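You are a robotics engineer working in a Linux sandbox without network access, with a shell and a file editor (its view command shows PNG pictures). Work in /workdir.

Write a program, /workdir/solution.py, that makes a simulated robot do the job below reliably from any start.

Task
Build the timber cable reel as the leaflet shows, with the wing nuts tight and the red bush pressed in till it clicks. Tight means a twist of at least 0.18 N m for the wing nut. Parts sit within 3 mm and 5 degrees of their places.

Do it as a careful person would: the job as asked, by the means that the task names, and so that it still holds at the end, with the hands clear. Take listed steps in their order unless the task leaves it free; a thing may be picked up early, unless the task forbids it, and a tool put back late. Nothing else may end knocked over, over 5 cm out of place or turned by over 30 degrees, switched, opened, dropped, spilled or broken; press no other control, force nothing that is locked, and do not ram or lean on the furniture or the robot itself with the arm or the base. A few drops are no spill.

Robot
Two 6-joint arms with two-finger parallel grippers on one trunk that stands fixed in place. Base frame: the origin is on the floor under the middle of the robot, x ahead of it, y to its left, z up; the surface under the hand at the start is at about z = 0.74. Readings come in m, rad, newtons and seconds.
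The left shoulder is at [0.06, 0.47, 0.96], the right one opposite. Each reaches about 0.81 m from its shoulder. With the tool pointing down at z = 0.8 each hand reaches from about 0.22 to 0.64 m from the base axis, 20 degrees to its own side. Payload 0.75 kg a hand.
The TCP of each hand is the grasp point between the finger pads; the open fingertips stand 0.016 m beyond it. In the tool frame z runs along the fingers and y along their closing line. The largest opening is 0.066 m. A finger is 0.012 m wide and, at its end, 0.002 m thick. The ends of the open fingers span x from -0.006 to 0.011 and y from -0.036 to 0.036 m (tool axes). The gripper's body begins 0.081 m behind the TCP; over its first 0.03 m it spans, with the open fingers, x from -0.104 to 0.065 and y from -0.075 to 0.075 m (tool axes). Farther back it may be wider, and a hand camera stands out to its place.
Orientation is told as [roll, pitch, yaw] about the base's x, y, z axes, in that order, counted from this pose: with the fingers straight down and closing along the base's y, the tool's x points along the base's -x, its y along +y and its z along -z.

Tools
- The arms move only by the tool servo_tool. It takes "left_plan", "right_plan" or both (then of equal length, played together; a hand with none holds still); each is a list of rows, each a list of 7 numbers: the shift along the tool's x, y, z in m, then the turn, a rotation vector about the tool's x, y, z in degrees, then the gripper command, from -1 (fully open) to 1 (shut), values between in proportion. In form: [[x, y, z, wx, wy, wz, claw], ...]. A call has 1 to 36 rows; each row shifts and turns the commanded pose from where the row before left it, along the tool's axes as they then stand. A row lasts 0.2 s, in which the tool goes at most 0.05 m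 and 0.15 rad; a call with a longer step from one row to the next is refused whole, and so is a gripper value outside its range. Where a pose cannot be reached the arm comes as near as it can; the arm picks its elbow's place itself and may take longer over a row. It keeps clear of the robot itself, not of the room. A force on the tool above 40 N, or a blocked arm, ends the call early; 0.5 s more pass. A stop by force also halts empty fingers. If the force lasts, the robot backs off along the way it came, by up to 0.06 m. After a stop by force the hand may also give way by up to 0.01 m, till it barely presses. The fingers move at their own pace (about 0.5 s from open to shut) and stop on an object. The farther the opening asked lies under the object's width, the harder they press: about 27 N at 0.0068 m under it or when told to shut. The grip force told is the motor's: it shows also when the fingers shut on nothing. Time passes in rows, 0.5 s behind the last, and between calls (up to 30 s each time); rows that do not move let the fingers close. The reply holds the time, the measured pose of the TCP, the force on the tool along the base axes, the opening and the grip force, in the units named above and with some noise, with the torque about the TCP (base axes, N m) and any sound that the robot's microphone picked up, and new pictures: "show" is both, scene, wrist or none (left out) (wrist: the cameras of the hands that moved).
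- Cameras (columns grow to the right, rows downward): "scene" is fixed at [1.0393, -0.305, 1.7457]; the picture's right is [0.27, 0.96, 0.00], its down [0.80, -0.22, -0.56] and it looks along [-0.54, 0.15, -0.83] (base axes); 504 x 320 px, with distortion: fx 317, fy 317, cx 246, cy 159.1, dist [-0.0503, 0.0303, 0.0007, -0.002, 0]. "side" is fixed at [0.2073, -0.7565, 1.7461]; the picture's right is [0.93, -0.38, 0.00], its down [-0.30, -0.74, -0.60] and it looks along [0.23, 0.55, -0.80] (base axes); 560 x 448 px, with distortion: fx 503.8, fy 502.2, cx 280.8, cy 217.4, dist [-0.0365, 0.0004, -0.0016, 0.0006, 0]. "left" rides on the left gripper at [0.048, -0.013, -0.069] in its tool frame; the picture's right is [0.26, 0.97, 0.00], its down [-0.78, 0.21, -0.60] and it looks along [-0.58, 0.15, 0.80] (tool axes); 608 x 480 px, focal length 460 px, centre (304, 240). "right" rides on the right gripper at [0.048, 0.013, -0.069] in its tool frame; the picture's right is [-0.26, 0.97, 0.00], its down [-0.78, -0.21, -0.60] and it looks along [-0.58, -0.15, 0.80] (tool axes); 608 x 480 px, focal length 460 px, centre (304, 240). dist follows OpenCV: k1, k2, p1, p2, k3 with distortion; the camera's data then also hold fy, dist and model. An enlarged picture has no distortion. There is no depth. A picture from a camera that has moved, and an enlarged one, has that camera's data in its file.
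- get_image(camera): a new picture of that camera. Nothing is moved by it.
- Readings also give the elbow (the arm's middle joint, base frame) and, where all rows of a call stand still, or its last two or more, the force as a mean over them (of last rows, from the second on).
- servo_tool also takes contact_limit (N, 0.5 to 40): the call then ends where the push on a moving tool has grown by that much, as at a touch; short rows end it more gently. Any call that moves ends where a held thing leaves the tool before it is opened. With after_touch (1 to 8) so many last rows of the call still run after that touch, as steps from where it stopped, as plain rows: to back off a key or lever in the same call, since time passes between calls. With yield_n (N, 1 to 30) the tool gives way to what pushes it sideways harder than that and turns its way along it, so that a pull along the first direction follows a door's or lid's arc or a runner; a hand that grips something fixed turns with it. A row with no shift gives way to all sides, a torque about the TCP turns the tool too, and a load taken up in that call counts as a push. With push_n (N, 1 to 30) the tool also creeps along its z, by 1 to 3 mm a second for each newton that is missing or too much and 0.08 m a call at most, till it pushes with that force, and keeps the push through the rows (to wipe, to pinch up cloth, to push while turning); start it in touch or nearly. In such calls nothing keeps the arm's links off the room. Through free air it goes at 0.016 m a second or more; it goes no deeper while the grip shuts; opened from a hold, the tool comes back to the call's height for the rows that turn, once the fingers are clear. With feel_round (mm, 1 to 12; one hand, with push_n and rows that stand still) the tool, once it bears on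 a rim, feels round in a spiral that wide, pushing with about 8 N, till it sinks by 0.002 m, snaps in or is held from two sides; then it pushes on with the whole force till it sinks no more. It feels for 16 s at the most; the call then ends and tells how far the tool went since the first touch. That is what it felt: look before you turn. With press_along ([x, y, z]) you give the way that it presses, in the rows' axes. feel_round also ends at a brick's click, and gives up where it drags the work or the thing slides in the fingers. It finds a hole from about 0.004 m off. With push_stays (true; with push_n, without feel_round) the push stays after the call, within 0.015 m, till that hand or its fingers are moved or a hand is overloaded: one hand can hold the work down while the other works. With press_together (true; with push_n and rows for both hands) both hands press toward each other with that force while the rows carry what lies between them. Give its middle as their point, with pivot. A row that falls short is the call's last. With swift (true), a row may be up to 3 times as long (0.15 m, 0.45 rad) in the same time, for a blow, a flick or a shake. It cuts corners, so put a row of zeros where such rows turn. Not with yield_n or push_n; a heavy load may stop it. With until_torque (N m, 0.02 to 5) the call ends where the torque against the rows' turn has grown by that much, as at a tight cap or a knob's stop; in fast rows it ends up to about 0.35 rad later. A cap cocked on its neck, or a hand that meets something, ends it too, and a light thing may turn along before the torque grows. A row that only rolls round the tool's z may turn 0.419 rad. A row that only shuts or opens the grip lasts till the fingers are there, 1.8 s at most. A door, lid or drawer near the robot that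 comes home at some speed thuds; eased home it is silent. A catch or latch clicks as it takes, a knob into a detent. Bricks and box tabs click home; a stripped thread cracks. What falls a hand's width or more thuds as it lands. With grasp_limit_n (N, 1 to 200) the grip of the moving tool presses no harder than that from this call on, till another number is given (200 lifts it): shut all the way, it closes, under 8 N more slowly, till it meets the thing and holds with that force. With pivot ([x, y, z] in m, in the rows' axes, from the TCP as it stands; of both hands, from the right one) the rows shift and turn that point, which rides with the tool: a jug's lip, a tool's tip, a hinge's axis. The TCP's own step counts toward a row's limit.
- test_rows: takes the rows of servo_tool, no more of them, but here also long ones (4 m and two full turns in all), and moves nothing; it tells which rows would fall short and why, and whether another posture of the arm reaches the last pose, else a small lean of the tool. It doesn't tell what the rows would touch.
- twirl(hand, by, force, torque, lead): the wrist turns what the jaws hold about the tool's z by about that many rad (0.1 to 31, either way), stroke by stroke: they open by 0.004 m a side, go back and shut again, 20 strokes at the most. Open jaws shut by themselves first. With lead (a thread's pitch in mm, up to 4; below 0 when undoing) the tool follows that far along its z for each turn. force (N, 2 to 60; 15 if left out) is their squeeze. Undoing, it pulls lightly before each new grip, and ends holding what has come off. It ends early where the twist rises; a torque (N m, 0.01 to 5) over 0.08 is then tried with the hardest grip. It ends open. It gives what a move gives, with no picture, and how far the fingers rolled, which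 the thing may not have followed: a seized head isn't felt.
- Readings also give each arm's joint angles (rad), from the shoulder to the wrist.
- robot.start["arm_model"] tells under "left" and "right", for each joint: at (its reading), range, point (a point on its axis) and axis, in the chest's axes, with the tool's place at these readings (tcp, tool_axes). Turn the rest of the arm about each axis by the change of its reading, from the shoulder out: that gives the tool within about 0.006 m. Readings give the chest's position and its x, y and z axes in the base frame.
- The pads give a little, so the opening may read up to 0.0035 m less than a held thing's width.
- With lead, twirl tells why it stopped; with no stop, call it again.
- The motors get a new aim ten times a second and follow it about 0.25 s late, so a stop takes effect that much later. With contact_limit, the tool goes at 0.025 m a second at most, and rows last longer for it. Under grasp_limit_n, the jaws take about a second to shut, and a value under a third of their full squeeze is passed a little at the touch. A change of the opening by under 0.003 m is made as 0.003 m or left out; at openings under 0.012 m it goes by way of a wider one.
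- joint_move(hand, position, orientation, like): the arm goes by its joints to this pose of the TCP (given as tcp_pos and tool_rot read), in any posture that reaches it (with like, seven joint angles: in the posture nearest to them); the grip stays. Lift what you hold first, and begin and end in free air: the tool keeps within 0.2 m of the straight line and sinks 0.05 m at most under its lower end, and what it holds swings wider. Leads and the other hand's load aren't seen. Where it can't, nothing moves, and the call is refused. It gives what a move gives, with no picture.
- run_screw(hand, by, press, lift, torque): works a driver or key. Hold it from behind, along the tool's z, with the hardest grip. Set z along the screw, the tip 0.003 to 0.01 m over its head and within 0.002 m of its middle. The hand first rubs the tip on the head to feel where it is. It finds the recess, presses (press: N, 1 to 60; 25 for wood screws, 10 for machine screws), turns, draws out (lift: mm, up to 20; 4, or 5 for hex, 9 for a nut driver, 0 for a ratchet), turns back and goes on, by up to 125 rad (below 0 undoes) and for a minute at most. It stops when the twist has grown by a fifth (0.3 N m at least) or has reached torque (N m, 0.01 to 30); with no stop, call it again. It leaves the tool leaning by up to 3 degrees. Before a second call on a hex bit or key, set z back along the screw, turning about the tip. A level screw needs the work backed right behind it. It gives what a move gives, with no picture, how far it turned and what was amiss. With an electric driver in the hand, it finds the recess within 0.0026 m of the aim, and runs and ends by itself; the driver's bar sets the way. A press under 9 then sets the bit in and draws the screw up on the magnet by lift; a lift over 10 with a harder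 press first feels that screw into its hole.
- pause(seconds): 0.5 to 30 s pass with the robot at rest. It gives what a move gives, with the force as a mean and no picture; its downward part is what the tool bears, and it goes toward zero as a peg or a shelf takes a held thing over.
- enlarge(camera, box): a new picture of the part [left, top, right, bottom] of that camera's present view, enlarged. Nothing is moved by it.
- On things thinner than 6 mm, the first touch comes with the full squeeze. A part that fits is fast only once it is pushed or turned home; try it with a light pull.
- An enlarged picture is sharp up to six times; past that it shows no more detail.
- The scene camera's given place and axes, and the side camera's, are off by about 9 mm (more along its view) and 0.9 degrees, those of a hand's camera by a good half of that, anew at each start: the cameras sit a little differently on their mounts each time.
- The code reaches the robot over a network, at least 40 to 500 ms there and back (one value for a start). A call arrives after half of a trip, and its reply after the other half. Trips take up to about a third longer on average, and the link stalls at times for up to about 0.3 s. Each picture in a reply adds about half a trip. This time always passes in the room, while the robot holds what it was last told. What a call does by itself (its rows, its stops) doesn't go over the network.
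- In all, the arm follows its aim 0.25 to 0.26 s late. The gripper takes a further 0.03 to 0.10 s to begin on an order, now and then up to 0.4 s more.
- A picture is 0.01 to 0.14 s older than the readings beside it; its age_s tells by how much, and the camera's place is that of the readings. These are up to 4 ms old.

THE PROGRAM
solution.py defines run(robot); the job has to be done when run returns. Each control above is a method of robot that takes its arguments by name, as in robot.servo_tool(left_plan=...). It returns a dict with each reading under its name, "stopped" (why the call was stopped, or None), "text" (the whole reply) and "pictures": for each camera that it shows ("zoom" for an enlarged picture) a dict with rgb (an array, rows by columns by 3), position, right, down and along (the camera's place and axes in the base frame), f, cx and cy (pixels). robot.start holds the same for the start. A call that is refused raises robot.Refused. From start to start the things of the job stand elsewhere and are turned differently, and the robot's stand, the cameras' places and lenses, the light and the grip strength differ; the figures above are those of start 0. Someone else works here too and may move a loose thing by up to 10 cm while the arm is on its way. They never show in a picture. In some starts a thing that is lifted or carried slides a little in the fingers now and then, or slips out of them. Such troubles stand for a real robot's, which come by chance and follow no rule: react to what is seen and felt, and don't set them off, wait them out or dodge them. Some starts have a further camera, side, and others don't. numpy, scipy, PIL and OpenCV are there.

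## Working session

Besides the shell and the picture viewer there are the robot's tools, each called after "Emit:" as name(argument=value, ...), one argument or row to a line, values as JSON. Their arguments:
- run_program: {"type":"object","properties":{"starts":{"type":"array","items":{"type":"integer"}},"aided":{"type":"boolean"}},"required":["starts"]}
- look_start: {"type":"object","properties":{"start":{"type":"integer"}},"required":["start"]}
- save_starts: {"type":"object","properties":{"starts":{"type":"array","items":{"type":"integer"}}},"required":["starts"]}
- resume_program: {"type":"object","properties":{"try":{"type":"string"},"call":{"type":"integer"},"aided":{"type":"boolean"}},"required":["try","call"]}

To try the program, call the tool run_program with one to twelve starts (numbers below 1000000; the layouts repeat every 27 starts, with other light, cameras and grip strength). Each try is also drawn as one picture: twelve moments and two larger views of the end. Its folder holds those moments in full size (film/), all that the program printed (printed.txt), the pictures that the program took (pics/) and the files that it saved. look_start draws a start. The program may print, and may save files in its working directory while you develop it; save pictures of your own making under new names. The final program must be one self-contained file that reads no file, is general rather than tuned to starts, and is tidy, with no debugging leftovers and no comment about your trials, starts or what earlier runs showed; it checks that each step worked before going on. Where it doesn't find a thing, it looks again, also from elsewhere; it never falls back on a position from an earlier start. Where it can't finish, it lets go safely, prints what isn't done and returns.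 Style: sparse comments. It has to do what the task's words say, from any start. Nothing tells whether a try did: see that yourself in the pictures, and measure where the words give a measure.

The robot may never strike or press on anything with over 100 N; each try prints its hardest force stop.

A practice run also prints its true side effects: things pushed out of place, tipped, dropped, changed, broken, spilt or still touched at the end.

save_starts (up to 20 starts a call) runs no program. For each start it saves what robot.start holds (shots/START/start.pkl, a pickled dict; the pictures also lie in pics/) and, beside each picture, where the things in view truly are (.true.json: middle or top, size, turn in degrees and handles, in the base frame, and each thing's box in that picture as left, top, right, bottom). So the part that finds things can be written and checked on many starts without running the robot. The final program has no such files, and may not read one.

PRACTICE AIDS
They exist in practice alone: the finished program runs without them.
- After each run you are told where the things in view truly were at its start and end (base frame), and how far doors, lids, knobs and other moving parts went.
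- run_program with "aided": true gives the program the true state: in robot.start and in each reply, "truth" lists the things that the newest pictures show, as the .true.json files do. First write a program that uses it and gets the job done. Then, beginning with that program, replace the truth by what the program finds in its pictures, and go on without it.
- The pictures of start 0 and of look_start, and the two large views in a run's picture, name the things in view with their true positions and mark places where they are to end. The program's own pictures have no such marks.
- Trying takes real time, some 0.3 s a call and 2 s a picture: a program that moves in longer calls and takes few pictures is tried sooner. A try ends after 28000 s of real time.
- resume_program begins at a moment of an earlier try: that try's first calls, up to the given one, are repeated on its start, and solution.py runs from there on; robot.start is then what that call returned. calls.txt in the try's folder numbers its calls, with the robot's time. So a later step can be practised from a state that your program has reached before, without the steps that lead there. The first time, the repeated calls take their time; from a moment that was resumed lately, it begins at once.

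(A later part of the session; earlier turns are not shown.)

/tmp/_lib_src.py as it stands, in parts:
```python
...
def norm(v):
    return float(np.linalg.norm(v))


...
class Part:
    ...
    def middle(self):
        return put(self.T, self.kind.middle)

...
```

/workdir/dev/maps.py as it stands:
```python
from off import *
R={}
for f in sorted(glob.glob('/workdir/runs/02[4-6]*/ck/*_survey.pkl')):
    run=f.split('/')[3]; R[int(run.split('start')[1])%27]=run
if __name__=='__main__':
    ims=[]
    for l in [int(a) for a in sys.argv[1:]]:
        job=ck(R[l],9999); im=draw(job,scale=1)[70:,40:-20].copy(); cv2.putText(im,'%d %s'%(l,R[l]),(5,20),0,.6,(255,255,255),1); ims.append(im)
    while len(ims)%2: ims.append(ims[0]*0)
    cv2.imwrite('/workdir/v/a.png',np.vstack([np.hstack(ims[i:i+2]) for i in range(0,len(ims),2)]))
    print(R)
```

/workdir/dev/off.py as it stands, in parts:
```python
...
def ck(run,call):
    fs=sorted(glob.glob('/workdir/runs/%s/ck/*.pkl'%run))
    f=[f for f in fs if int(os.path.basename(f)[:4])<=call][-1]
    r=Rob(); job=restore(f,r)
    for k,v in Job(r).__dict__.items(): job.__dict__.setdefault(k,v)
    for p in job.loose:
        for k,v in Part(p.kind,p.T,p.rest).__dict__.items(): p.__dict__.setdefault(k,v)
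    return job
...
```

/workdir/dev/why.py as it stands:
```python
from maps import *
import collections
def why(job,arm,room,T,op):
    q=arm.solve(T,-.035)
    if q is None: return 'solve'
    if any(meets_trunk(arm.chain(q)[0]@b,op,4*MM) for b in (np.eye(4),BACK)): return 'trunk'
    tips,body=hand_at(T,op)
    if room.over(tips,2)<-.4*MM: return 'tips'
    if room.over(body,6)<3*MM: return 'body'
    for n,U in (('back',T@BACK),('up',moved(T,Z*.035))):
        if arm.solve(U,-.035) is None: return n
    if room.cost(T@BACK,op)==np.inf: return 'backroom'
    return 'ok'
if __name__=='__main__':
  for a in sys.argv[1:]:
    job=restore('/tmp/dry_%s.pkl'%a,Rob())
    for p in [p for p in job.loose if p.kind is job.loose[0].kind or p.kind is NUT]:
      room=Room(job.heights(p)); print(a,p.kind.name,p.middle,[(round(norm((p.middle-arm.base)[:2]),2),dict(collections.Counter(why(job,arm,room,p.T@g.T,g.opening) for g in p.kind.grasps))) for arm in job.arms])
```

View /workdir/v/a.png

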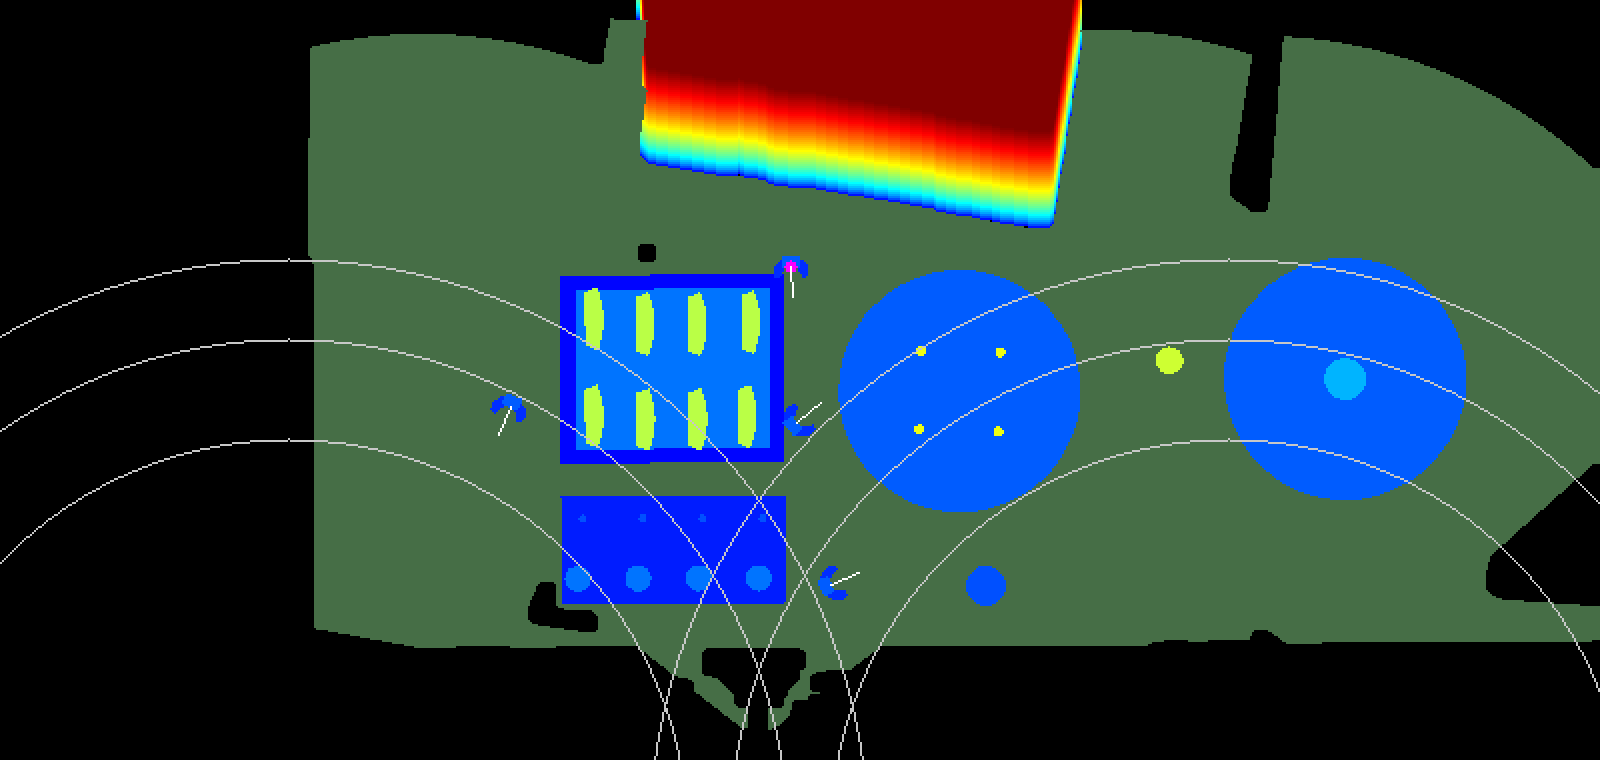

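```bash
cd /workdir/dev; python3 why.py 17_0; python3 - <<'E'
from maps import *
for l,r in sorted(R.items()):
    job=ck(r,9999)
    print(l,[ (np.round(p.middle[:2],2).tolist(),round(min(norm((p.middle-a.base)[:2]) for a in job.arms),2)) for p in job.loose if p.kind in (NUT,BUSH,TUBE) and min(norm((p.middle-a.base)[:2]) for a in job.arms)>.62])
E
ls ../shots | tr '\n' ' '
```

```text
17_0 wing nut [ 0.63 -0.03  0.75] [(0.72, {'solve': 147, 'tips': 1}), (0.76, {'solve': 148})]
0 []
1 [([0.66, 0.08], 0.71)]
2 []
3 []
4 [([0.67, 0.15], 0.69)]
5 []
6 []
7 [([0.62, 0.1], 0.67)]
8 []
9 []
10 [([0.59, -0.06], 0.67)]
11 [([0.62, -0.06], 0.69), ([0.66, 0.31], 0.63)]
12 []
13 [([0.66, 0.22], 0.65)]
14 [([0.58, -0.07], 0.65)]
15 []
16 [([0.6, 0.09], 0.66)]
17 [([0.63, -0.03], 0.72)]
18 []
19 []
20 [([0.59, 0.14], 0.62)]
21 []
22 [([0.67, 0.28], 0.64)]
23 [([0.69, 0.19], 0.69), ([0.63, 0.2], 0.63)]
24 [([0.67, 0.29], 0.64)]
25 []
26 []
0 1 10 11 12 13 14 15 16 17 18 19 2 20 21 22 23 24 25 26 27 28 29 3 4 5 6 7 8 9 
```

```bash
cd /workdir && ls && wc -l src/*.py solution.py && cat mk.sh && cat src/x_dev.py && ls runs keep | head -80 && df -h /workdir | tail -1
```

```text
__pycache__
dev
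keep
mk.sh
mont.py
pics
runs
shots
solution.py
src
start0
top.py
v
   123 src/a_math.py
   327 src/b_arm.py
   290 src/c_vision.py
   233 src/d_parts.py
   111 src/e_calib.py
   244 src/f_site.py
   367 src/g_hands.py
   229 src/h_survey.py
   453 src/i_job.py
    98 src/x_dev.py
    19 src/y_exp.py
  2475 solution.py
  4969 total
#!/bin/sh
cd /workdir; cat src/[a-w]_*.py "$@" > solution.py; python3 -m py_compile solution.py

import sys, os, pickle, gzip, time, traceback
sys.path.insert(0, '/workdir/dev')
from hook import Logged
DEV = {}
def log(*a):
    r = DEV['robot']
    print('%d %.0f' % (r.n, r.clock), *a, file=DEV['f'], flush=True)
def snap(tag, view, items, others=(), arm=None):
    if arm is not None:
        pickle.dump(dict(n=DEV['robot'].n, jpg=cv2.imencode('.jpg', view.rgb, [1, 97])[1], f=view.f, side=arm.side, q=view.q, error=arm.error, load=view.load, width=view.width, lens=arm.lens,
            kind=KINDS.index(arm.part.kind), grasp=arm.part.kind.grasps.index(arm.grasp), held=arm.held, truth=arm.reply.get('truth')), DEV['hf']); DEV['hf'].flush()
    img = np.ascontiguousarray(view.rgb[..., ::-1]).copy()
    img = cv2.resize(img, None, fx=1.5, fy=1.5, interpolation=cv2.INTER_CUBIC)
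    for k, (s, T) in enumerate(items):
        for u in view.project(put(T, view.edges(s, T, others if k == 0 else ())[0])):
            cv2.circle(img, tuple(int(x) for x in np.round(((u + .5) * 1.5 - .5) * 16)), 16, [(0, 0, 255), (0, 255, 0)][k % 2], -1, cv2.LINE_AA, 4)
    cv2.putText(img, '%d %s' % (DEV['robot'].n, tag), (5, 22), 0, .8, (0, 255, 255), 2)
    os.makedirs('snaps', exist_ok=True)
    cv2.imwrite('snaps/%04d_%s.jpg' % (DEV['robot'].n, tag), img, [1, 85])
    DEV.setdefault('views', {})[DEV['robot'].n] = 1
    pickle.dump((DEV['robot'].n, tag, view.arm and (view.arm.side, view.arm.error, view.load), [T for _, T in items]), DEV['sf']); DEV['sf'].flush()
def rep(tag, arm):
    if tag in ('shut',): return
    r = arm.reply
    log('   ', tag, 'p', at(arm.tool) * 1e3, 'q6 %.3f' % r['right_joint angles'][6], 'w %.1f' % (r['right_width'] * 1e3), 'F', r['right_contact_force'], 'Tz', r['right_wrist_torque'][2], r['stopped'], r.get('sound', ''), 'sl', arm.slack * 1e3,
          [(t['centre'], t['tilt'], t['yaw']) for t in r.get('truth', []) if ('nut' in t['name'] or 'bush' in t['name']) and t['centre'][2] > .85] if r['pictures'] else '')
def _ids():
    d = {}
    for i, k in enumerate(KINDS):
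        d['k%d' % i] = k; d['s%d' % i] = k.shape
        for j, r in enumerate(k.rests): d['r%d_%d' % (i, j)] = r
        for j, g in enumerate(k.grasps): d['g%d_%d' % (i, j)] = g
    for c in (Job, Arm, Part, Bench, View): d['c' + c.__name__] = c
    return d
def save(job, name):
    ids = {id(v): k for k, v in _ids().items()}; ids[id(job.robot)] = 'robot'
    class P(pickle.Pickler):
        def persistent_id(s, o): return ids.get(id(o))
    keep = [(a, a.reply, a.looked) for a in job.arms]
    for a in job.arms: a.reply = {k: ({} if k == 'pictures' else v) for k, v in a.reply.items()}; a.looked = None
    b = job.bench; job.bench = copy.copy(b)
    job.bench.plain = b.plain.astype(np.float16)
    os.makedirs('ck', exist_ok=True)
    with gzip.open(name, 'wb', 1) as f: P(f, 2).dump(job)
    job.bench = b
    for a, r, l in keep: a.reply, a.looked = r, l
def restore(name, robot):
    ids = _ids(); ids['robot'] = robot
    class U(pickle.Unpickler):
        def persistent_load(s, k): return ids[k]
    job = U(gzip.open(name)).load()
    b = job.bench; b.plain = b.plain.astype(float)
    return job
class Fake:
    def __init__(s, robot):
        s.start = pickle.load(open('/workdir/shots/0/start.pkl', 'rb'))
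def run(robot):
    np.set_printoptions(precision=1, suppress=True, linewidth=190)
    resumed = robot.start['clock'] > 0
    n0 = 0
    if resumed:
        import glob
        key = np.array([robot.start['right_tcp_pos'][i] + robot.start['left_tcp_pos'][i] for i in (0, 1)])
        print('key', key * 1e3, robot.start['clock'])
        want = open('/workdir/dev/resume.txt').read().split()
        name = glob.glob('/workdir/runs/%s/ck/%04d_*.pkl' % (want[0], int(want[1])))[0]
        print(name)
        n0 = int(os.path.basename(name).split('_')[0])
    robot = Logged(robot, n0)
    DEV.update(robot=robot, f=open('dbg.txt', 'w'), sf=open('snaps.pkl', 'wb'), hf=open('held.pkl', 'wb'))
    if resumed:
        job = restore(name, robot); log('resumed', name)
        for a in job.arms: a.read(robot.start)
        for p in job.loose:
            for k, v in Part(p.kind, p.T, p.rest).__dict__.items(): p.__dict__.setdefault(k, v)
        for k, v in Job(Fake(robot)).__dict__.items(): job.__dict__.setdefault(k, v)
    else:
        job = Job(robot)
    step = job.step
    def stepped():
        r = robot.last
        if job.top is not None and 'right_tcp_pos' in r and 'left_tcp_pos' in r:
            del job.step
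            save(job, 'ck/%04d_%.4f_%.4f.pkl' % (robot.n, r['right_tcp_pos'][0] + r['left_tcp_pos'][0], r['right_tcp_pos'][1] + r['left_tcp_pos'][1]))
            job.step = stepped
        log('=== step', len(job.built), 'cpu', round(time.process_time()), 'pics', robot.npic)
        return step()
    job.step = stepped
    try:
        if 'experiment' in globals(): experiment(job)
        else:
            trouble = job.work()
            job.finish()
            print('Not done: %s (%s).' % (job.undone(), trouble) if trouble else 'The reel is built.')
    except BaseException:
        log(traceback.format_exc()); print(traceback.format_exc()[-300:])
    print('built', len(job.built), 'calls', robot.n, 'pics', robot.npic, 'cpu', round(time.process_time()), 'clock', robot.clock)
keep:
027_start57
027_start58
027_start60
027_start61
027_start65
027_start67
027_start69
027_start70
027_start72
027_start74
hev.pkl
hset_027.pkl
src_027

runs:
003_start0
004_start0
005_start0
005_start20
006_start11
006_start20
006_start3
006_start7
007_start13
007_start15
007_start4
007_start6
008_start0
008_start15
008_start22
008_start4
009_start22
009_start4
010_start22
011_start22
012_start0
012_start20
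012_start22
012_start25
013_start0
013_start20
013_start22
013_start25
014_start0
014_start22
014_start25
015_start0
016_start0
017_start0
018_start0
019_start0
020_start0
021_start0
022_start0
023_start1
023_start10
023_start12
023_start14
023_start2
023_start5
023_start8
023_start9
024_start27
024_start28
024_start29
024_start30
024_start31
024_start32
024_start33
024_start34
024_start35
024_start36
024_start37
024_start38
025_start0
025_start1
025_start29
025_start32
025_start39
/dev/vda        252G  4.6G   77G   6% /
```

Emit:
run_program(
  starts=[81,82,83,86,89,90,91,93,95,98],
  aided=true,
)

```text
start 81: the program ran to its end; ended at 5523 s after 1818 calls; force stops 0; side effects: none; picture: runs/028_start81/film.png
truly, at the start (base frame, m): lower flange middle [0.445, -0.088, 0.803], turned -9.0 degrees; spindle tube middle [0.594, -0.295, 0.797], turned -57.0 degrees; upper flange middle [0.575, -0.482, 0.756], turned -167.0 degrees; stave middle [0.485, 0.107, 0.796], turned -90.0 degrees; stave middle [0.485, 0.159, 0.796], turned -90.0 degrees; stave middle [0.485, 0.211, 0.796], turned -90.0 degrees; stave middle [0.485, 0.263, 0.796], turned -90.0 degrees; stave middle [0.58, 0.107, 0.796], turned -90.0 degrees; stave middle [0.58, 0.159, 0.796], turned -90.0 degrees; stave middle [0.58, 0.211, 0.796], turned -90.0 degrees; stave middle [0.58, 0.263, 0.796], turned -90.0 degrees; thick washer middle [0.325, 0.095, 0.758], turned -90.0 degrees; thick washer middle [0.325, 0.155, 0.758], turned -90.0 degrees; thick washer middle [0.325, 0.215, 0.758], turned -90.0 degrees; thick washer middle [0.325, 0.275, 0.758], turned -90.0 degrees; wing nut middle [0.301, 0.355, 0.748], turned 60.0 degrees
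truly, at the end (base frame, m): lower flange middle [0.408, -0.219, 0.803], turned 16.0 degrees; spindle tube middle [0.403, -0.199, 0.803], turned -27.0 degrees; upper flange middle [0.575, -0.482, 0.756], turned -167.0 degrees; stave middle [0.4, -0.291, 0.797], turned -96.0 degrees; stave middle [0.453, -0.275, 0.797], turned -52.0 degrees; stave middle [0.417, -0.147, 0.797], turned 83.0 degrees; stave middle [0.364, -0.162, 0.797], turned 128.0 degrees; stave middle [0.48, -0.228, 0.797], turned -7.0 degrees; stave middle [0.465, -0.175, 0.797], turned 38.0 degrees; stave middle [0.337, -0.209, 0.797], turned 173.0 degrees; stave middle [0.352, -0.264, 0.797], turned -142.0 degrees; thick washer middle [0.325, 0.095, 0.758], turned -90.0 degrees; thick washer middle [0.325, 0.155, 0.758], turned -90.0 degrees; thick washer middle [0.325, 0.215, 0.758], turned -90.0 degrees; thick washer middle [0.325, 0.275, 0.758], turned -90.0 degrees; wing nut middle [0.301, 0.355, 0.748], turned 60.0 degrees
Not done: 1 x tube, 1 x upper flange, 4 x washer, 4 x wing nut, 1 x bush (a tube cannot be found).
built 8 calls 1818 pics 1332 cpu 975 clock 5522.8

start 82: the program ran to its end; ended at 5247 s after 1696 calls; force stops 0; side effects: none; picture: runs/028_start82/film.png
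truly, at the start (base frame, m): lower flange middle [0.362, -0.129, 0.803], turned 6.0 degrees; spindle tube middle [0.592, -0.309, 0.797], turned -75.0 degrees; upper flange middle [0.457, -0.491, 0.756], turned 14.0 degrees; stave middle [0.435, 0.057, 0.796], turned -90.0 degrees; stave middle [0.435, 0.109, 0.796], turned -90.0 degrees; stave middle [0.435, 0.161, 0.796], turned -90.0 degrees; stave middle [0.435, 0.213, 0.796], turned -90.0 degrees; stave middle [0.53, 0.057, 0.796], turned -90.0 degrees; stave middle [0.53, 0.109, 0.796], turned -90.0 degrees; stave middle [0.53, 0.161, 0.796], turned -90.0 degrees; stave middle [0.53, 0.213, 0.796], turned -90.0 degrees; thick washer middle [0.275, 0.045, 0.758], turned -90.0 degrees; thick washer middle [0.275, 0.105, 0.758], turned -90.0 degrees; thick washer middle [0.275, 0.165, 0.758], turned -90.0 degrees; thick washer middle [0.275, 0.225, 0.758], turned -90.0 degrees; wing nut middle [0.468, 0.292, 0.748], turned 108.0 degrees
truly, at the end (base frame, m): lower flange middle [0.36, -0.132, 0.803], turned 6.0 degrees; spindle tube middle [0.372, -0.116, 0.803], turned 19.0 degrees; upper flange middle [0.457, -0.491, 0.756], turned 14.0 degrees; stave middle [0.339, -0.201, 0.797], turned -107.0 degrees; stave middle [0.394, -0.196, 0.797], turned -62.0 degrees; stave middle [0.423, -0.097, 0.797], turned 28.0 degrees; stave middle [0.328, -0.067, 0.797], turned 117.0 degrees; stave middle [0.428, -0.154, 0.797], turned -17.0 degrees; stave middle [0.382, -0.063, 0.797], turned 73.0 degrees; stave middle [0.291, -0.11, 0.797], turned 162.0 degrees; stave middle [0.297, -0.167, 0.797], turned -152.0 degrees; thick washer middle [0.275, 0.045, 0.758], turned -90.0 degrees; thick washer middle [0.275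, 0.105, 0.758], turned -90.0 degrees; thick washer middle [0.275, 0.165, 0.758], turned -90.0 degrees; thick washer middle [0.275, 0.225, 0.758], turned -90.0 degrees; wing nut middle [0.468, 0.292, 0.748], turned 108.0 degrees
Not done: 1 x tube, 1 x upper flange, 4 x washer, 4 x wing nut, 1 x bush (a tube cannot be found).
built 8 calls 1696 pics 1265 cpu 903 clock 5246.6

start 83: the program ran to its end; ended at 2103 s after 954 calls; force stops 2, the hardest at 59 N; side effects: none; picture: runs/028_start83/film.png
truly, at the start (base frame, m): lower flange middle [0.457, -0.185, 0.803], turned -98.0 degrees; spindle tube middle [0.483, -0.374, 0.797], turned -107.0 degrees; upper flange middle [0.397, -0.571, 0.756], turned 63.0 degrees; stave middle [0.435, 0.007, 0.796], turned -90.0 degrees; stave middle [0.435, 0.059, 0.796], turned -90.0 degrees; stave middle [0.435, 0.111, 0.796], turned -90.0 degrees; stave middle [0.435, 0.163, 0.796], turned -90.0 degrees; stave middle [0.53, 0.007, 0.796], turned -90.0 degrees; stave middle [0.53, 0.059, 0.796], turned -90.0 degrees; stave middle [0.53, 0.111, 0.796], turned -90.0 degrees; stave middle [0.53, 0.163, 0.796], turned -90.0 degrees; thick washer middle [0.275, -0.005, 0.758], turned -90.0 degrees; thick washer middle [0.275, 0.055, 0.758], turned -90.0 degrees; thick washer middle [0.275, 0.115, 0.758], turned -90.0 degrees; thick washer middle [0.275, 0.175, 0.758], turned -90.0 degrees; wing nut middle [0.233, 0.238, 0.748], turned 57.0 degrees
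truly, at the end (base frame, m): lower flange middle [0.395, -0.24, 0.803], turned -100.0 degrees; spindle tube middle [0.394, -0.241, 0.804], turned -116.0 degrees; upper flange middle [0.395, -0.24, 0.854], turned 79.0 degrees; stave middle [0.355, -0.301, 0.797], turned -123.0 degrees; stave middle [0.409, -0.311, 0.797], turned -78.0 degrees; stave middle [0.465, -0.226, 0.797], turned 12.0 degrees; stave middle [0.381, -0.17, 0.797], turned 102.0 degrees; stave middle [0.455, -0.28, 0.797], turned -33.0 degrees; stave middle [0.434, -0.18, 0.797], turned 57.0 degrees; stave middle [0.334, -0.201, 0.797], turned 147.0 degrees; stave middle [0.324, -0.255, 0.797], turned -168.0 degrees; thick washer middle [0.426, -0.287, 0.856], turned -109.0 degrees; thick washer middle [0.44, -0.209, 0.856], turned -109.0 degrees; thick washer middle [0.349, -0.272, 0.856], turned -109.0 degrees; thick washer middle [0.363, -0.195, 0.856], turned -93.0 degrees; wing nut middle [0.426, -0.287, 0.868], turned -93.0 degrees
The reel is built.
built 19 calls 954 pics 189 cpu 108 clock 2102.8

start 86: the program ran to its end; ended at 2286 s after 983 calls; force stops 0; side effects: none; picture: runs/028_start86/film.png
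truly, at the start (base frame, m): lower flange middle [0.483, -0.142, 0.803], turned -85.0 degrees; spindle tube middle [0.596, -0.313, 0.797], turned -103.0 degrees; upper flange middle [0.54, -0.539, 0.756], turned -21.0 degrees; stave middle [0.485, 0.057, 0.796], turned -90.0 degrees; stave middle [0.485, 0.109, 0.796], turned -90.0 degrees; stave middle [0.485, 0.161, 0.796], turned -90.0 degrees; stave middle [0.485, 0.213, 0.796], turned -90.0 degrees; stave middle [0.58, 0.057, 0.796], turned -90.0 degrees; stave middle [0.58, 0.109, 0.796], turned -90.0 degrees; stave middle [0.58, 0.161, 0.796], turned -90.0 degrees; stave middle [0.58, 0.213, 0.796], turned -90.0 degrees; thick washer middle [0.325, 0.045, 0.758], turned -90.0 degrees; thick washer middle [0.325, 0.105, 0.758], turned -90.0 degrees; thick washer middle [0.325, 0.165, 0.758], turned -90.0 degrees; thick washer middle [0.325, 0.225, 0.758], turned -90.0 degrees; wing nut middle [0.313, -0.02, 0.748], turned 172.0 degrees
truly, at the end (base frame, m): lower flange middle [0.404, -0.261, 0.803], turned -90.0 degrees; spindle tube middle [0.404, -0.261, 0.804], turned -104.0 degrees; upper flange middle [0.404, -0.261, 0.854], turned 0.0 degrees; stave middle [0.377, -0.328, 0.797], turned -112.0 degrees; stave middle [0.432, -0.327, 0.797], turned -68.0 degrees; stave middle [0.471, -0.234, 0.797], turned 22.0 degrees; stave middle [0.377, -0.194, 0.797], turned 112.0 degrees; stave middle [0.47, -0.289, 0.797], turned -23.0 degrees; stave middle [0.432, -0.195, 0.797], turned 67.0 degrees; stave middle [0.337, -0.234, 0.797], turned 157.0 degrees; stave middle [0.337, -0.289, 0.797], turned -157.0 degrees; thick washer middle [0.365, -0.301, 0.856], turned -97.0 degrees; thick washer middle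 [0.443, -0.222, 0.856], turned -99.0 degrees; thick washer middle [0.443, -0.302, 0.856], turned -79.0 degrees; thick washer middle [0.364, -0.222, 0.856], turned -97.0 degrees; wing nut middle [0.443, -0.301, 0.868], turned -71.0 degrees
Not done: 1 x bush (no hand can move the bush).
built 18 calls 983 pics 183 cpu 102 clock 2285.8

start 89: the program ran to its end; ended at 10193 s after 2378 calls; force stops 2, the hardest at 40 N; side effects: none; picture: runs/028_start89/film.png
truly, at the start (base frame, m): lower flange middle [0.466, -0.104, 0.803], turned -91.0 degrees; spindle tube middle [0.521, -0.289, 0.797], turned -82.0 degrees; upper flange middle [0.45, -0.467, 0.756], turned 175.0 degrees; stave middle [0.485, 0.107, 0.796], turned -90.0 degrees; stave middle [0.485, 0.159, 0.796], turned -90.0 degrees; stave middle [0.485, 0.211, 0.796], turned -90.0 degrees; stave middle [0.485, 0.263, 0.796], turned -90.0 degrees; stave middle [0.58, 0.107, 0.796], turned -90.0 degrees; stave middle [0.58, 0.159, 0.796], turned -90.0 degrees; stave middle [0.58, 0.211, 0.796], turned -90.0 degrees; stave middle [0.58, 0.263, 0.796], turned -90.0 degrees; thick washer middle [0.325, 0.095, 0.758], turned -90.0 degrees; thick washer middle [0.325, 0.155, 0.758], turned -90.0 degrees; thick washer middle [0.325, 0.215, 0.758], turned -90.0 degrees; thick washer middle [0.325, 0.275, 0.758], turned -90.0 degrees; wing nut middle [0.388, 0.141, 0.756], turned -80.0 degrees
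truly, at the end (base frame, m): lower flange middle [0.392, -0.208, 0.803], turned -100.0 degrees; spindle tube middle [0.391, -0.207, 0.804], turned -90.0 degrees; upper flange middle [0.392, -0.207, 0.854], turned 170.0 degrees; stave middle [0.353, -0.268, 0.797], turned -122.0 degrees; stave middle [0.407, -0.278, 0.797], turned -77.0 degrees; stave middle [0.462, -0.192, 0.797], turned 13.0 degrees; stave middle [0.377, -0.137, 0.797], turned 102.0 degrees; stave middle [0.452, -0.246, 0.797], turned -33.0 degrees; stave middle [0.43, -0.146, 0.797], turned 58.0 degrees; stave middle [0.331, -0.168, 0.797], turned 147.0 degrees; stave middle [0.321, -0.223, 0.797], turned -168.0 degrees; thick washer middle [0.424, -0.253, 0.856], turned -110.0 degrees; thick washer middle [0.437, -0.175, 0.856], turned -101.0 degrees; thick washer middle [0.36, -0.161, 0.856], turned -96.0 degrees; thick washer middle [0.346, -0.239, 0.856], turned -109.0 degrees; wing nut middle [0.424, -0.253, 0.868], turned -95.0 degrees
Not done: 1 x wing nut, 1 x bush (a wing nut cannot be found).
built 17 calls 2378 pics 1460 cpu 4240 clock 10192.9

start 90: the program ran to its end; ended at 5872 s after 1864 calls; force stops 1, the hardest at 40 N; side effects: none; picture: runs/028_start90/film.png
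truly, at the start (base frame, m): lower flange middle [0.48, -0.1, 0.803], turned -90.0 degrees; spindle tube middle [0.629, -0.286, 0.797], turned -72.0 degrees; upper flange middle [0.447, -0.385, 0.756], turned -92.0 degrees; stave middle [0.485, 0.107, 0.796], turned -90.0 degrees; stave middle [0.485, 0.159, 0.796], turned -90.0 degrees; stave middle [0.485, 0.211, 0.796], turned -90.0 degrees; stave middle [0.485, 0.263, 0.796], turned -90.0 degrees; stave middle [0.58, 0.107, 0.796], turned -90.0 degrees; stave middle [0.58, 0.159, 0.796], turned -90.0 degrees; stave middle [0.58, 0.211, 0.796], turned -90.0 degrees; stave middle [0.58, 0.263, 0.796], turned -90.0 degrees; thick washer middle [0.325, 0.095, 0.758], turned -90.0 degrees; thick washer middle [0.325, 0.155, 0.758], turned -90.0 degrees; thick washer middle [0.325, 0.215, 0.758], turned -90.0 degrees; thick washer middle [0.325, 0.275, 0.758], turned -90.0 degrees; wing nut middle [0.39, 0.348, 0.748], turned -114.0 degrees
truly, at the end (base frame, m): lower flange middle [0.373, -0.169, 0.803], turned -106.0 degrees; spindle tube middle [0.373, -0.169, 0.804], turned -71.0 degrees; upper flange middle [0.373, -0.169, 0.854], turned -106.0 degrees; stave middle [0.382, -0.241, 0.797], turned -83.0 degrees; stave middle [0.43, -0.213, 0.797], turned -38.0 degrees; stave middle [0.418, -0.112, 0.797], turned 52.0 degrees; stave middle [0.317, -0.124, 0.797], turned 141.0 degrees; stave middle [0.445, -0.16, 0.797], turned 7.0 degrees; stave middle [0.365, -0.097, 0.797], turned 97.0 degrees; stave middle [0.302, -0.177, 0.797], turned -174.0 degrees; stave middle [0.329, -0.226, 0.797], turned -128.0 degrees; thick washer middle [0.4, -0.217, 0.856], turned -117.0 degrees; thick washer middle [0.345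, -0.12, 0.856], turned -95.0 degrees; thick washer middle [0.421, -0.142, 0.856], turned -99.0 degrees; thick washer middle [0.325, -0.196, 0.856], turned -112.0 degrees; wing nut middle [0.346, -0.12, 0.868], turned 146.0 degrees
The reel is built.
built 19 calls 1864 pics 820 cpu 1869 clock 5871.7

start 91: the program ran to its end; ended at 2096 s after 1022 calls; force stops 0; side effects: none; picture: runs/028_start91/film.png
truly, at the start (base frame, m): lower flange middle [0.434, -0.148, 0.803], turned -91.0 degrees; spindle tube middle [0.569, -0.332, 0.797], turned -78.0 degrees; upper flange middle [0.507, -0.575, 0.756], turned -52.0 degrees; stave middle [0.435, 0.057, 0.796], turned -90.0 degrees; stave middle [0.435, 0.109, 0.796], turned -90.0 degrees; stave middle [0.435, 0.161, 0.796], turned -90.0 degrees; stave middle [0.435, 0.213, 0.796], turned -90.0 degrees; stave middle [0.53, 0.057, 0.796], turned -90.0 degrees; stave middle [0.53, 0.109, 0.796], turned -90.0 degrees; stave middle [0.53, 0.161, 0.796], turned -90.0 degrees; stave middle [0.53, 0.213, 0.796], turned -90.0 degrees; thick washer middle [0.275, 0.045, 0.758], turned -90.0 degrees; thick washer middle [0.275, 0.105, 0.758], turned -90.0 degrees; thick washer middle [0.275, 0.165, 0.758], turned -90.0 degrees; thick washer middle [0.275, 0.225, 0.758], turned -90.0 degrees; wing nut middle [0.6, -0.069, 0.748], turned 68.0 degrees
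truly, at the end (base frame, m): lower flange middle [0.394, -0.205, 0.803], turned -87.0 degrees; spindle tube middle [0.395, -0.206, 0.804], turned -73.0 degrees; upper flange middle [0.395, -0.205, 0.854], turned -87.0 degrees; stave middle [0.37, -0.273, 0.797], turned -109.0 degrees; stave middle [0.425, -0.27, 0.797], turned -65.0 degrees; stave middle [0.46, -0.174, 0.797], turned 25.0 degrees; stave middle [0.365, -0.14, 0.797], turned 115.0 degrees; stave middle [0.462, -0.23, 0.797], turned -20.0 degrees; stave middle [0.419, -0.138, 0.797], turned 71.0 degrees; stave middle [0.327, -0.18, 0.797], turned 160.0 degrees; stave middle [0.329, -0.236, 0.797], turned -155.0 degrees; thick washer middle [0.436, -0.242, 0.856], turned -93.0 degrees; thick washer middle [0.431, -0.163, 0.856], turned -95.0 degrees; thick washer middle [0.353, -0.168, 0.856], turned -93.0 degrees; thick washer middle [0.357, -0.246, 0.856], turned -87.0 degrees; wing nut middle [0.436, -0.243, 0.868], turned 121.0 degrees
The reel is built.
built 19 calls 1022 pics 187 cpu 102 clock 2095.7

start 93: the program ran to its end; ended at 2072 s after 775 calls; force stops 0; side effects: none; picture: runs/028_start93/film.png
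truly, at the start (base frame, m): lower flange middle [0.511, -0.146, 0.803], turned -2.0 degrees; spindle tube middle [0.489, -0.301, 0.797], turned -78.0 degrees; upper flange middle [0.597, -0.549, 0.756], turned 14.0 degrees; stave middle [0.485, 0.057, 0.796], turned -90.0 degrees; stave middle [0.485, 0.109, 0.796], turned -90.0 degrees; stave middle [0.485, 0.161, 0.796], turned -90.0 degrees; stave middle [0.485, 0.213, 0.796], turned -90.0 degrees; stave middle [0.58, 0.057, 0.796], turned -90.0 degrees; stave middle [0.58, 0.109, 0.796], turned -90.0 degrees; stave middle [0.58, 0.161, 0.796], turned -90.0 degrees; stave middle [0.58, 0.213, 0.796], turned -90.0 degrees; thick washer middle [0.325, 0.045, 0.758], turned -90.0 degrees; thick washer middle [0.325, 0.105, 0.758], turned -90.0 degrees; thick washer middle [0.325, 0.165, 0.758], turned -90.0 degrees; thick washer middle [0.325, 0.225, 0.758], turned -90.0 degrees; wing nut middle [0.467, 0.325, 0.748], turned -120.0 degrees
truly, at the end (base frame, m): lower flange middle [0.427, -0.211, 0.803], turned -1.0 degrees; spindle tube middle [0.414, -0.196, 0.803], turned -80.0 degrees; upper flange middle [0.597, -0.549, 0.756], turned 14.0 degrees; stave middle [0.421, 0.103, 0.764], turned 104.0 degrees; stave middle [0.398, -0.277, 0.797], turned -114.0 degrees; stave middle [0.492, -0.24, 0.797], turned -24.0 degrees; stave middle [0.457, -0.145, 0.797], turned 66.0 degrees; stave middle [0.452, -0.278, 0.797], turned -69.0 degrees; stave middle [0.494, -0.185, 0.797], turned 21.0 degrees; stave middle [0.573, 0.121, 0.766], turned -90.0 degrees; stave middle [0.4, -0.143, 0.797], turned 111.0 degrees; thick washer middle [0.325, 0.045, 0.758], turned -90.0 degrees; thick washer middle [0.325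, 0.105, 0.758], turned -90.0 degrees; thick washer middle [0.325, 0.165, 0.758], turned -90.0 degrees; thick washer middle [0.325, 0.225, 0.758], turned -90.0 degrees; wing nut middle [0.467, 0.325, 0.748], turned -120.0 degrees
Not done: 2 x stave, 1 x upper flange, 4 x washer, 4 x wing nut, 1 x bush (no hand can move the stave).
built 7 calls 775 pics 291 cpu 421 clock 2071.6

start 95: the program ran to its end; ended at 2641 s after 1160 calls; force stops 1, the hardest at 40 N; side effects: none; picture: runs/028_start95/film.png
truly, at the start (base frame, m): lower flange middle [0.388, 0.041, 0.803], turned -87.0 degrees; spindle tube middle [0.58, -0.067, 0.797], turned -59.0 degrees; upper flange middle [0.491, -0.333, 0.756], turned -85.0 degrees; stave middle [0.435, 0.257, 0.796], turned -90.0 degrees; stave middle [0.435, 0.309, 0.796], turned -90.0 degrees; stave middle [0.435, 0.361, 0.796], turned -90.0 degrees; stave middle [0.435, 0.413, 0.796], turned -90.0 degrees; stave middle [0.53, 0.257, 0.796], turned -90.0 degrees; stave middle [0.53, 0.309, 0.796], turned -90.0 degrees; stave middle [0.53, 0.361, 0.796], turned -90.0 degrees; stave middle [0.53, 0.413, 0.796], turned -90.0 degrees; thick washer middle [0.275, 0.245, 0.758], turned -90.0 degrees; thick washer middle [0.275, 0.305, 0.758], turned -90.0 degrees; thick washer middle [0.275, 0.365, 0.758], turned -90.0 degrees; thick washer middle [0.275, 0.425, 0.758], turned -90.0 degrees; wing nut middle [0.326, 0.291, 0.756], turned -169.0 degrees
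truly, at the end (base frame, m): lower flange middle [0.305, -0.143, 0.803], turned -72.0 degrees; spindle tube middle [0.304, -0.144, 0.804], turned 4.0 degrees; upper flange middle [0.304, -0.143, 0.854], turned -72.0 degrees; stave middle [0.3, -0.215, 0.797], turned -94.0 degrees; stave middle [0.377, -0.148, 0.797], turned -4.0 degrees; stave middle [0.31, -0.071, 0.797], turned 86.0 degrees; stave middle [0.233, -0.137, 0.797], turned 175.0 degrees; stave middle [0.351, -0.198, 0.797], turned -50.0 degrees; stave middle [0.359, -0.096, 0.797], turned 41.0 degrees; stave middle [0.258, -0.088, 0.797], turned 131.0 degrees; stave middle [0.25, -0.19, 0.797], turned -139.0 degrees; thick washer middle [0.354, -0.168, 0.856], turned -64.0 degrees; thick washer middle [0.329, -0.093, 0.856], turned -83.0 degrees; thick washer middle [0.279, -0.192, 0.856], turned -79.0 degrees; thick washer middle [0.255, -0.118, 0.856], turned -77.0 degrees; wing nut middle [0.255, -0.118, 0.868], turned 141.0 degrees
The reel is built.
built 19 calls 1160 pics 252 cpu 231 clock 2640.7

start 98: the program ran to its end; ended at 7259 s after 1764 calls; force stops 0; side effects: none; picture: runs/028_start98/film.png
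truly, at the start (base frame, m): lower flange middle [0.513, -0.205, 0.803], turned -92.0 degrees; spindle tube middle [0.54, -0.417, 0.797], turned -112.0 degrees; upper flange middle [0.521, -0.592, 0.756], turned 8.0 degrees; stave middle [0.485, 0.007, 0.796], turned -90.0 degrees; stave middle [0.485, 0.059, 0.796], turned -90.0 degrees; stave middle [0.485, 0.111, 0.796], turned -90.0 degrees; stave middle [0.485, 0.163, 0.796], turned -90.0 degrees; stave middle [0.58, 0.007, 0.796], turned -90.0 degrees; stave middle [0.58, 0.059, 0.796], turned -90.0 degrees; stave middle [0.58, 0.111, 0.796], turned -90.0 degrees; stave middle [0.58, 0.163, 0.796], turned -90.0 degrees; thick washer middle [0.325, -0.005, 0.758], turned -90.0 degrees; thick washer middle [0.325, 0.055, 0.758], turned -90.0 degrees; thick washer middle [0.325, 0.115, 0.758], turned -90.0 degrees; thick washer middle [0.325, 0.175, 0.758], turned -90.0 degrees; wing nut middle [0.484, -0.041, 0.748], turned 38.0 degrees
truly, at the end (base frame, m): lower flange middle [0.478, -0.254, 0.803], turned -87.0 degrees; spindle tube middle [0.478, -0.254, 0.804], turned -109.0 degrees; upper flange middle [0.521, -0.592, 0.756], turned 8.0 degrees; stave middle [0.452, -0.321, 0.797], turned -110.0 degrees; stave middle [0.507, -0.319, 0.797], turned -65.0 degrees; stave middle [0.543, -0.222, 0.797], turned 25.0 degrees; stave middle [0.503, -0.186, 0.797], turned 70.0 degrees; stave middle [0.546, -0.279, 0.797], turned -20.0 degrees; stave middle [0.579, 0.034, 0.792], turned -90.0 degrees; stave middle [0.449, -0.188, 0.797], turned 114.0 degrees; stave middle [0.41, -0.229, 0.797], turned 160.0 degrees; thick washer middle [0.325, -0.005, 0.758], turned -90.0 degrees; thick washer middle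 [0.325, 0.055, 0.758], turned -90.0 degrees; thick washer middle [0.325, 0.115, 0.758], turned -90.0 degrees; thick washer middle [0.325, 0.175, 0.758], turned -90.0 degrees; wing nut middle [0.484, -0.041, 0.748], turned 38.0 degrees
Not done: 1 x stave, 1 x upper flange, 4 x washer, 4 x wing nut, 1 x bush (a stave cannot be found).
built 8 calls 1764 pics 1350 cpu 2420 clock 7259.2
```

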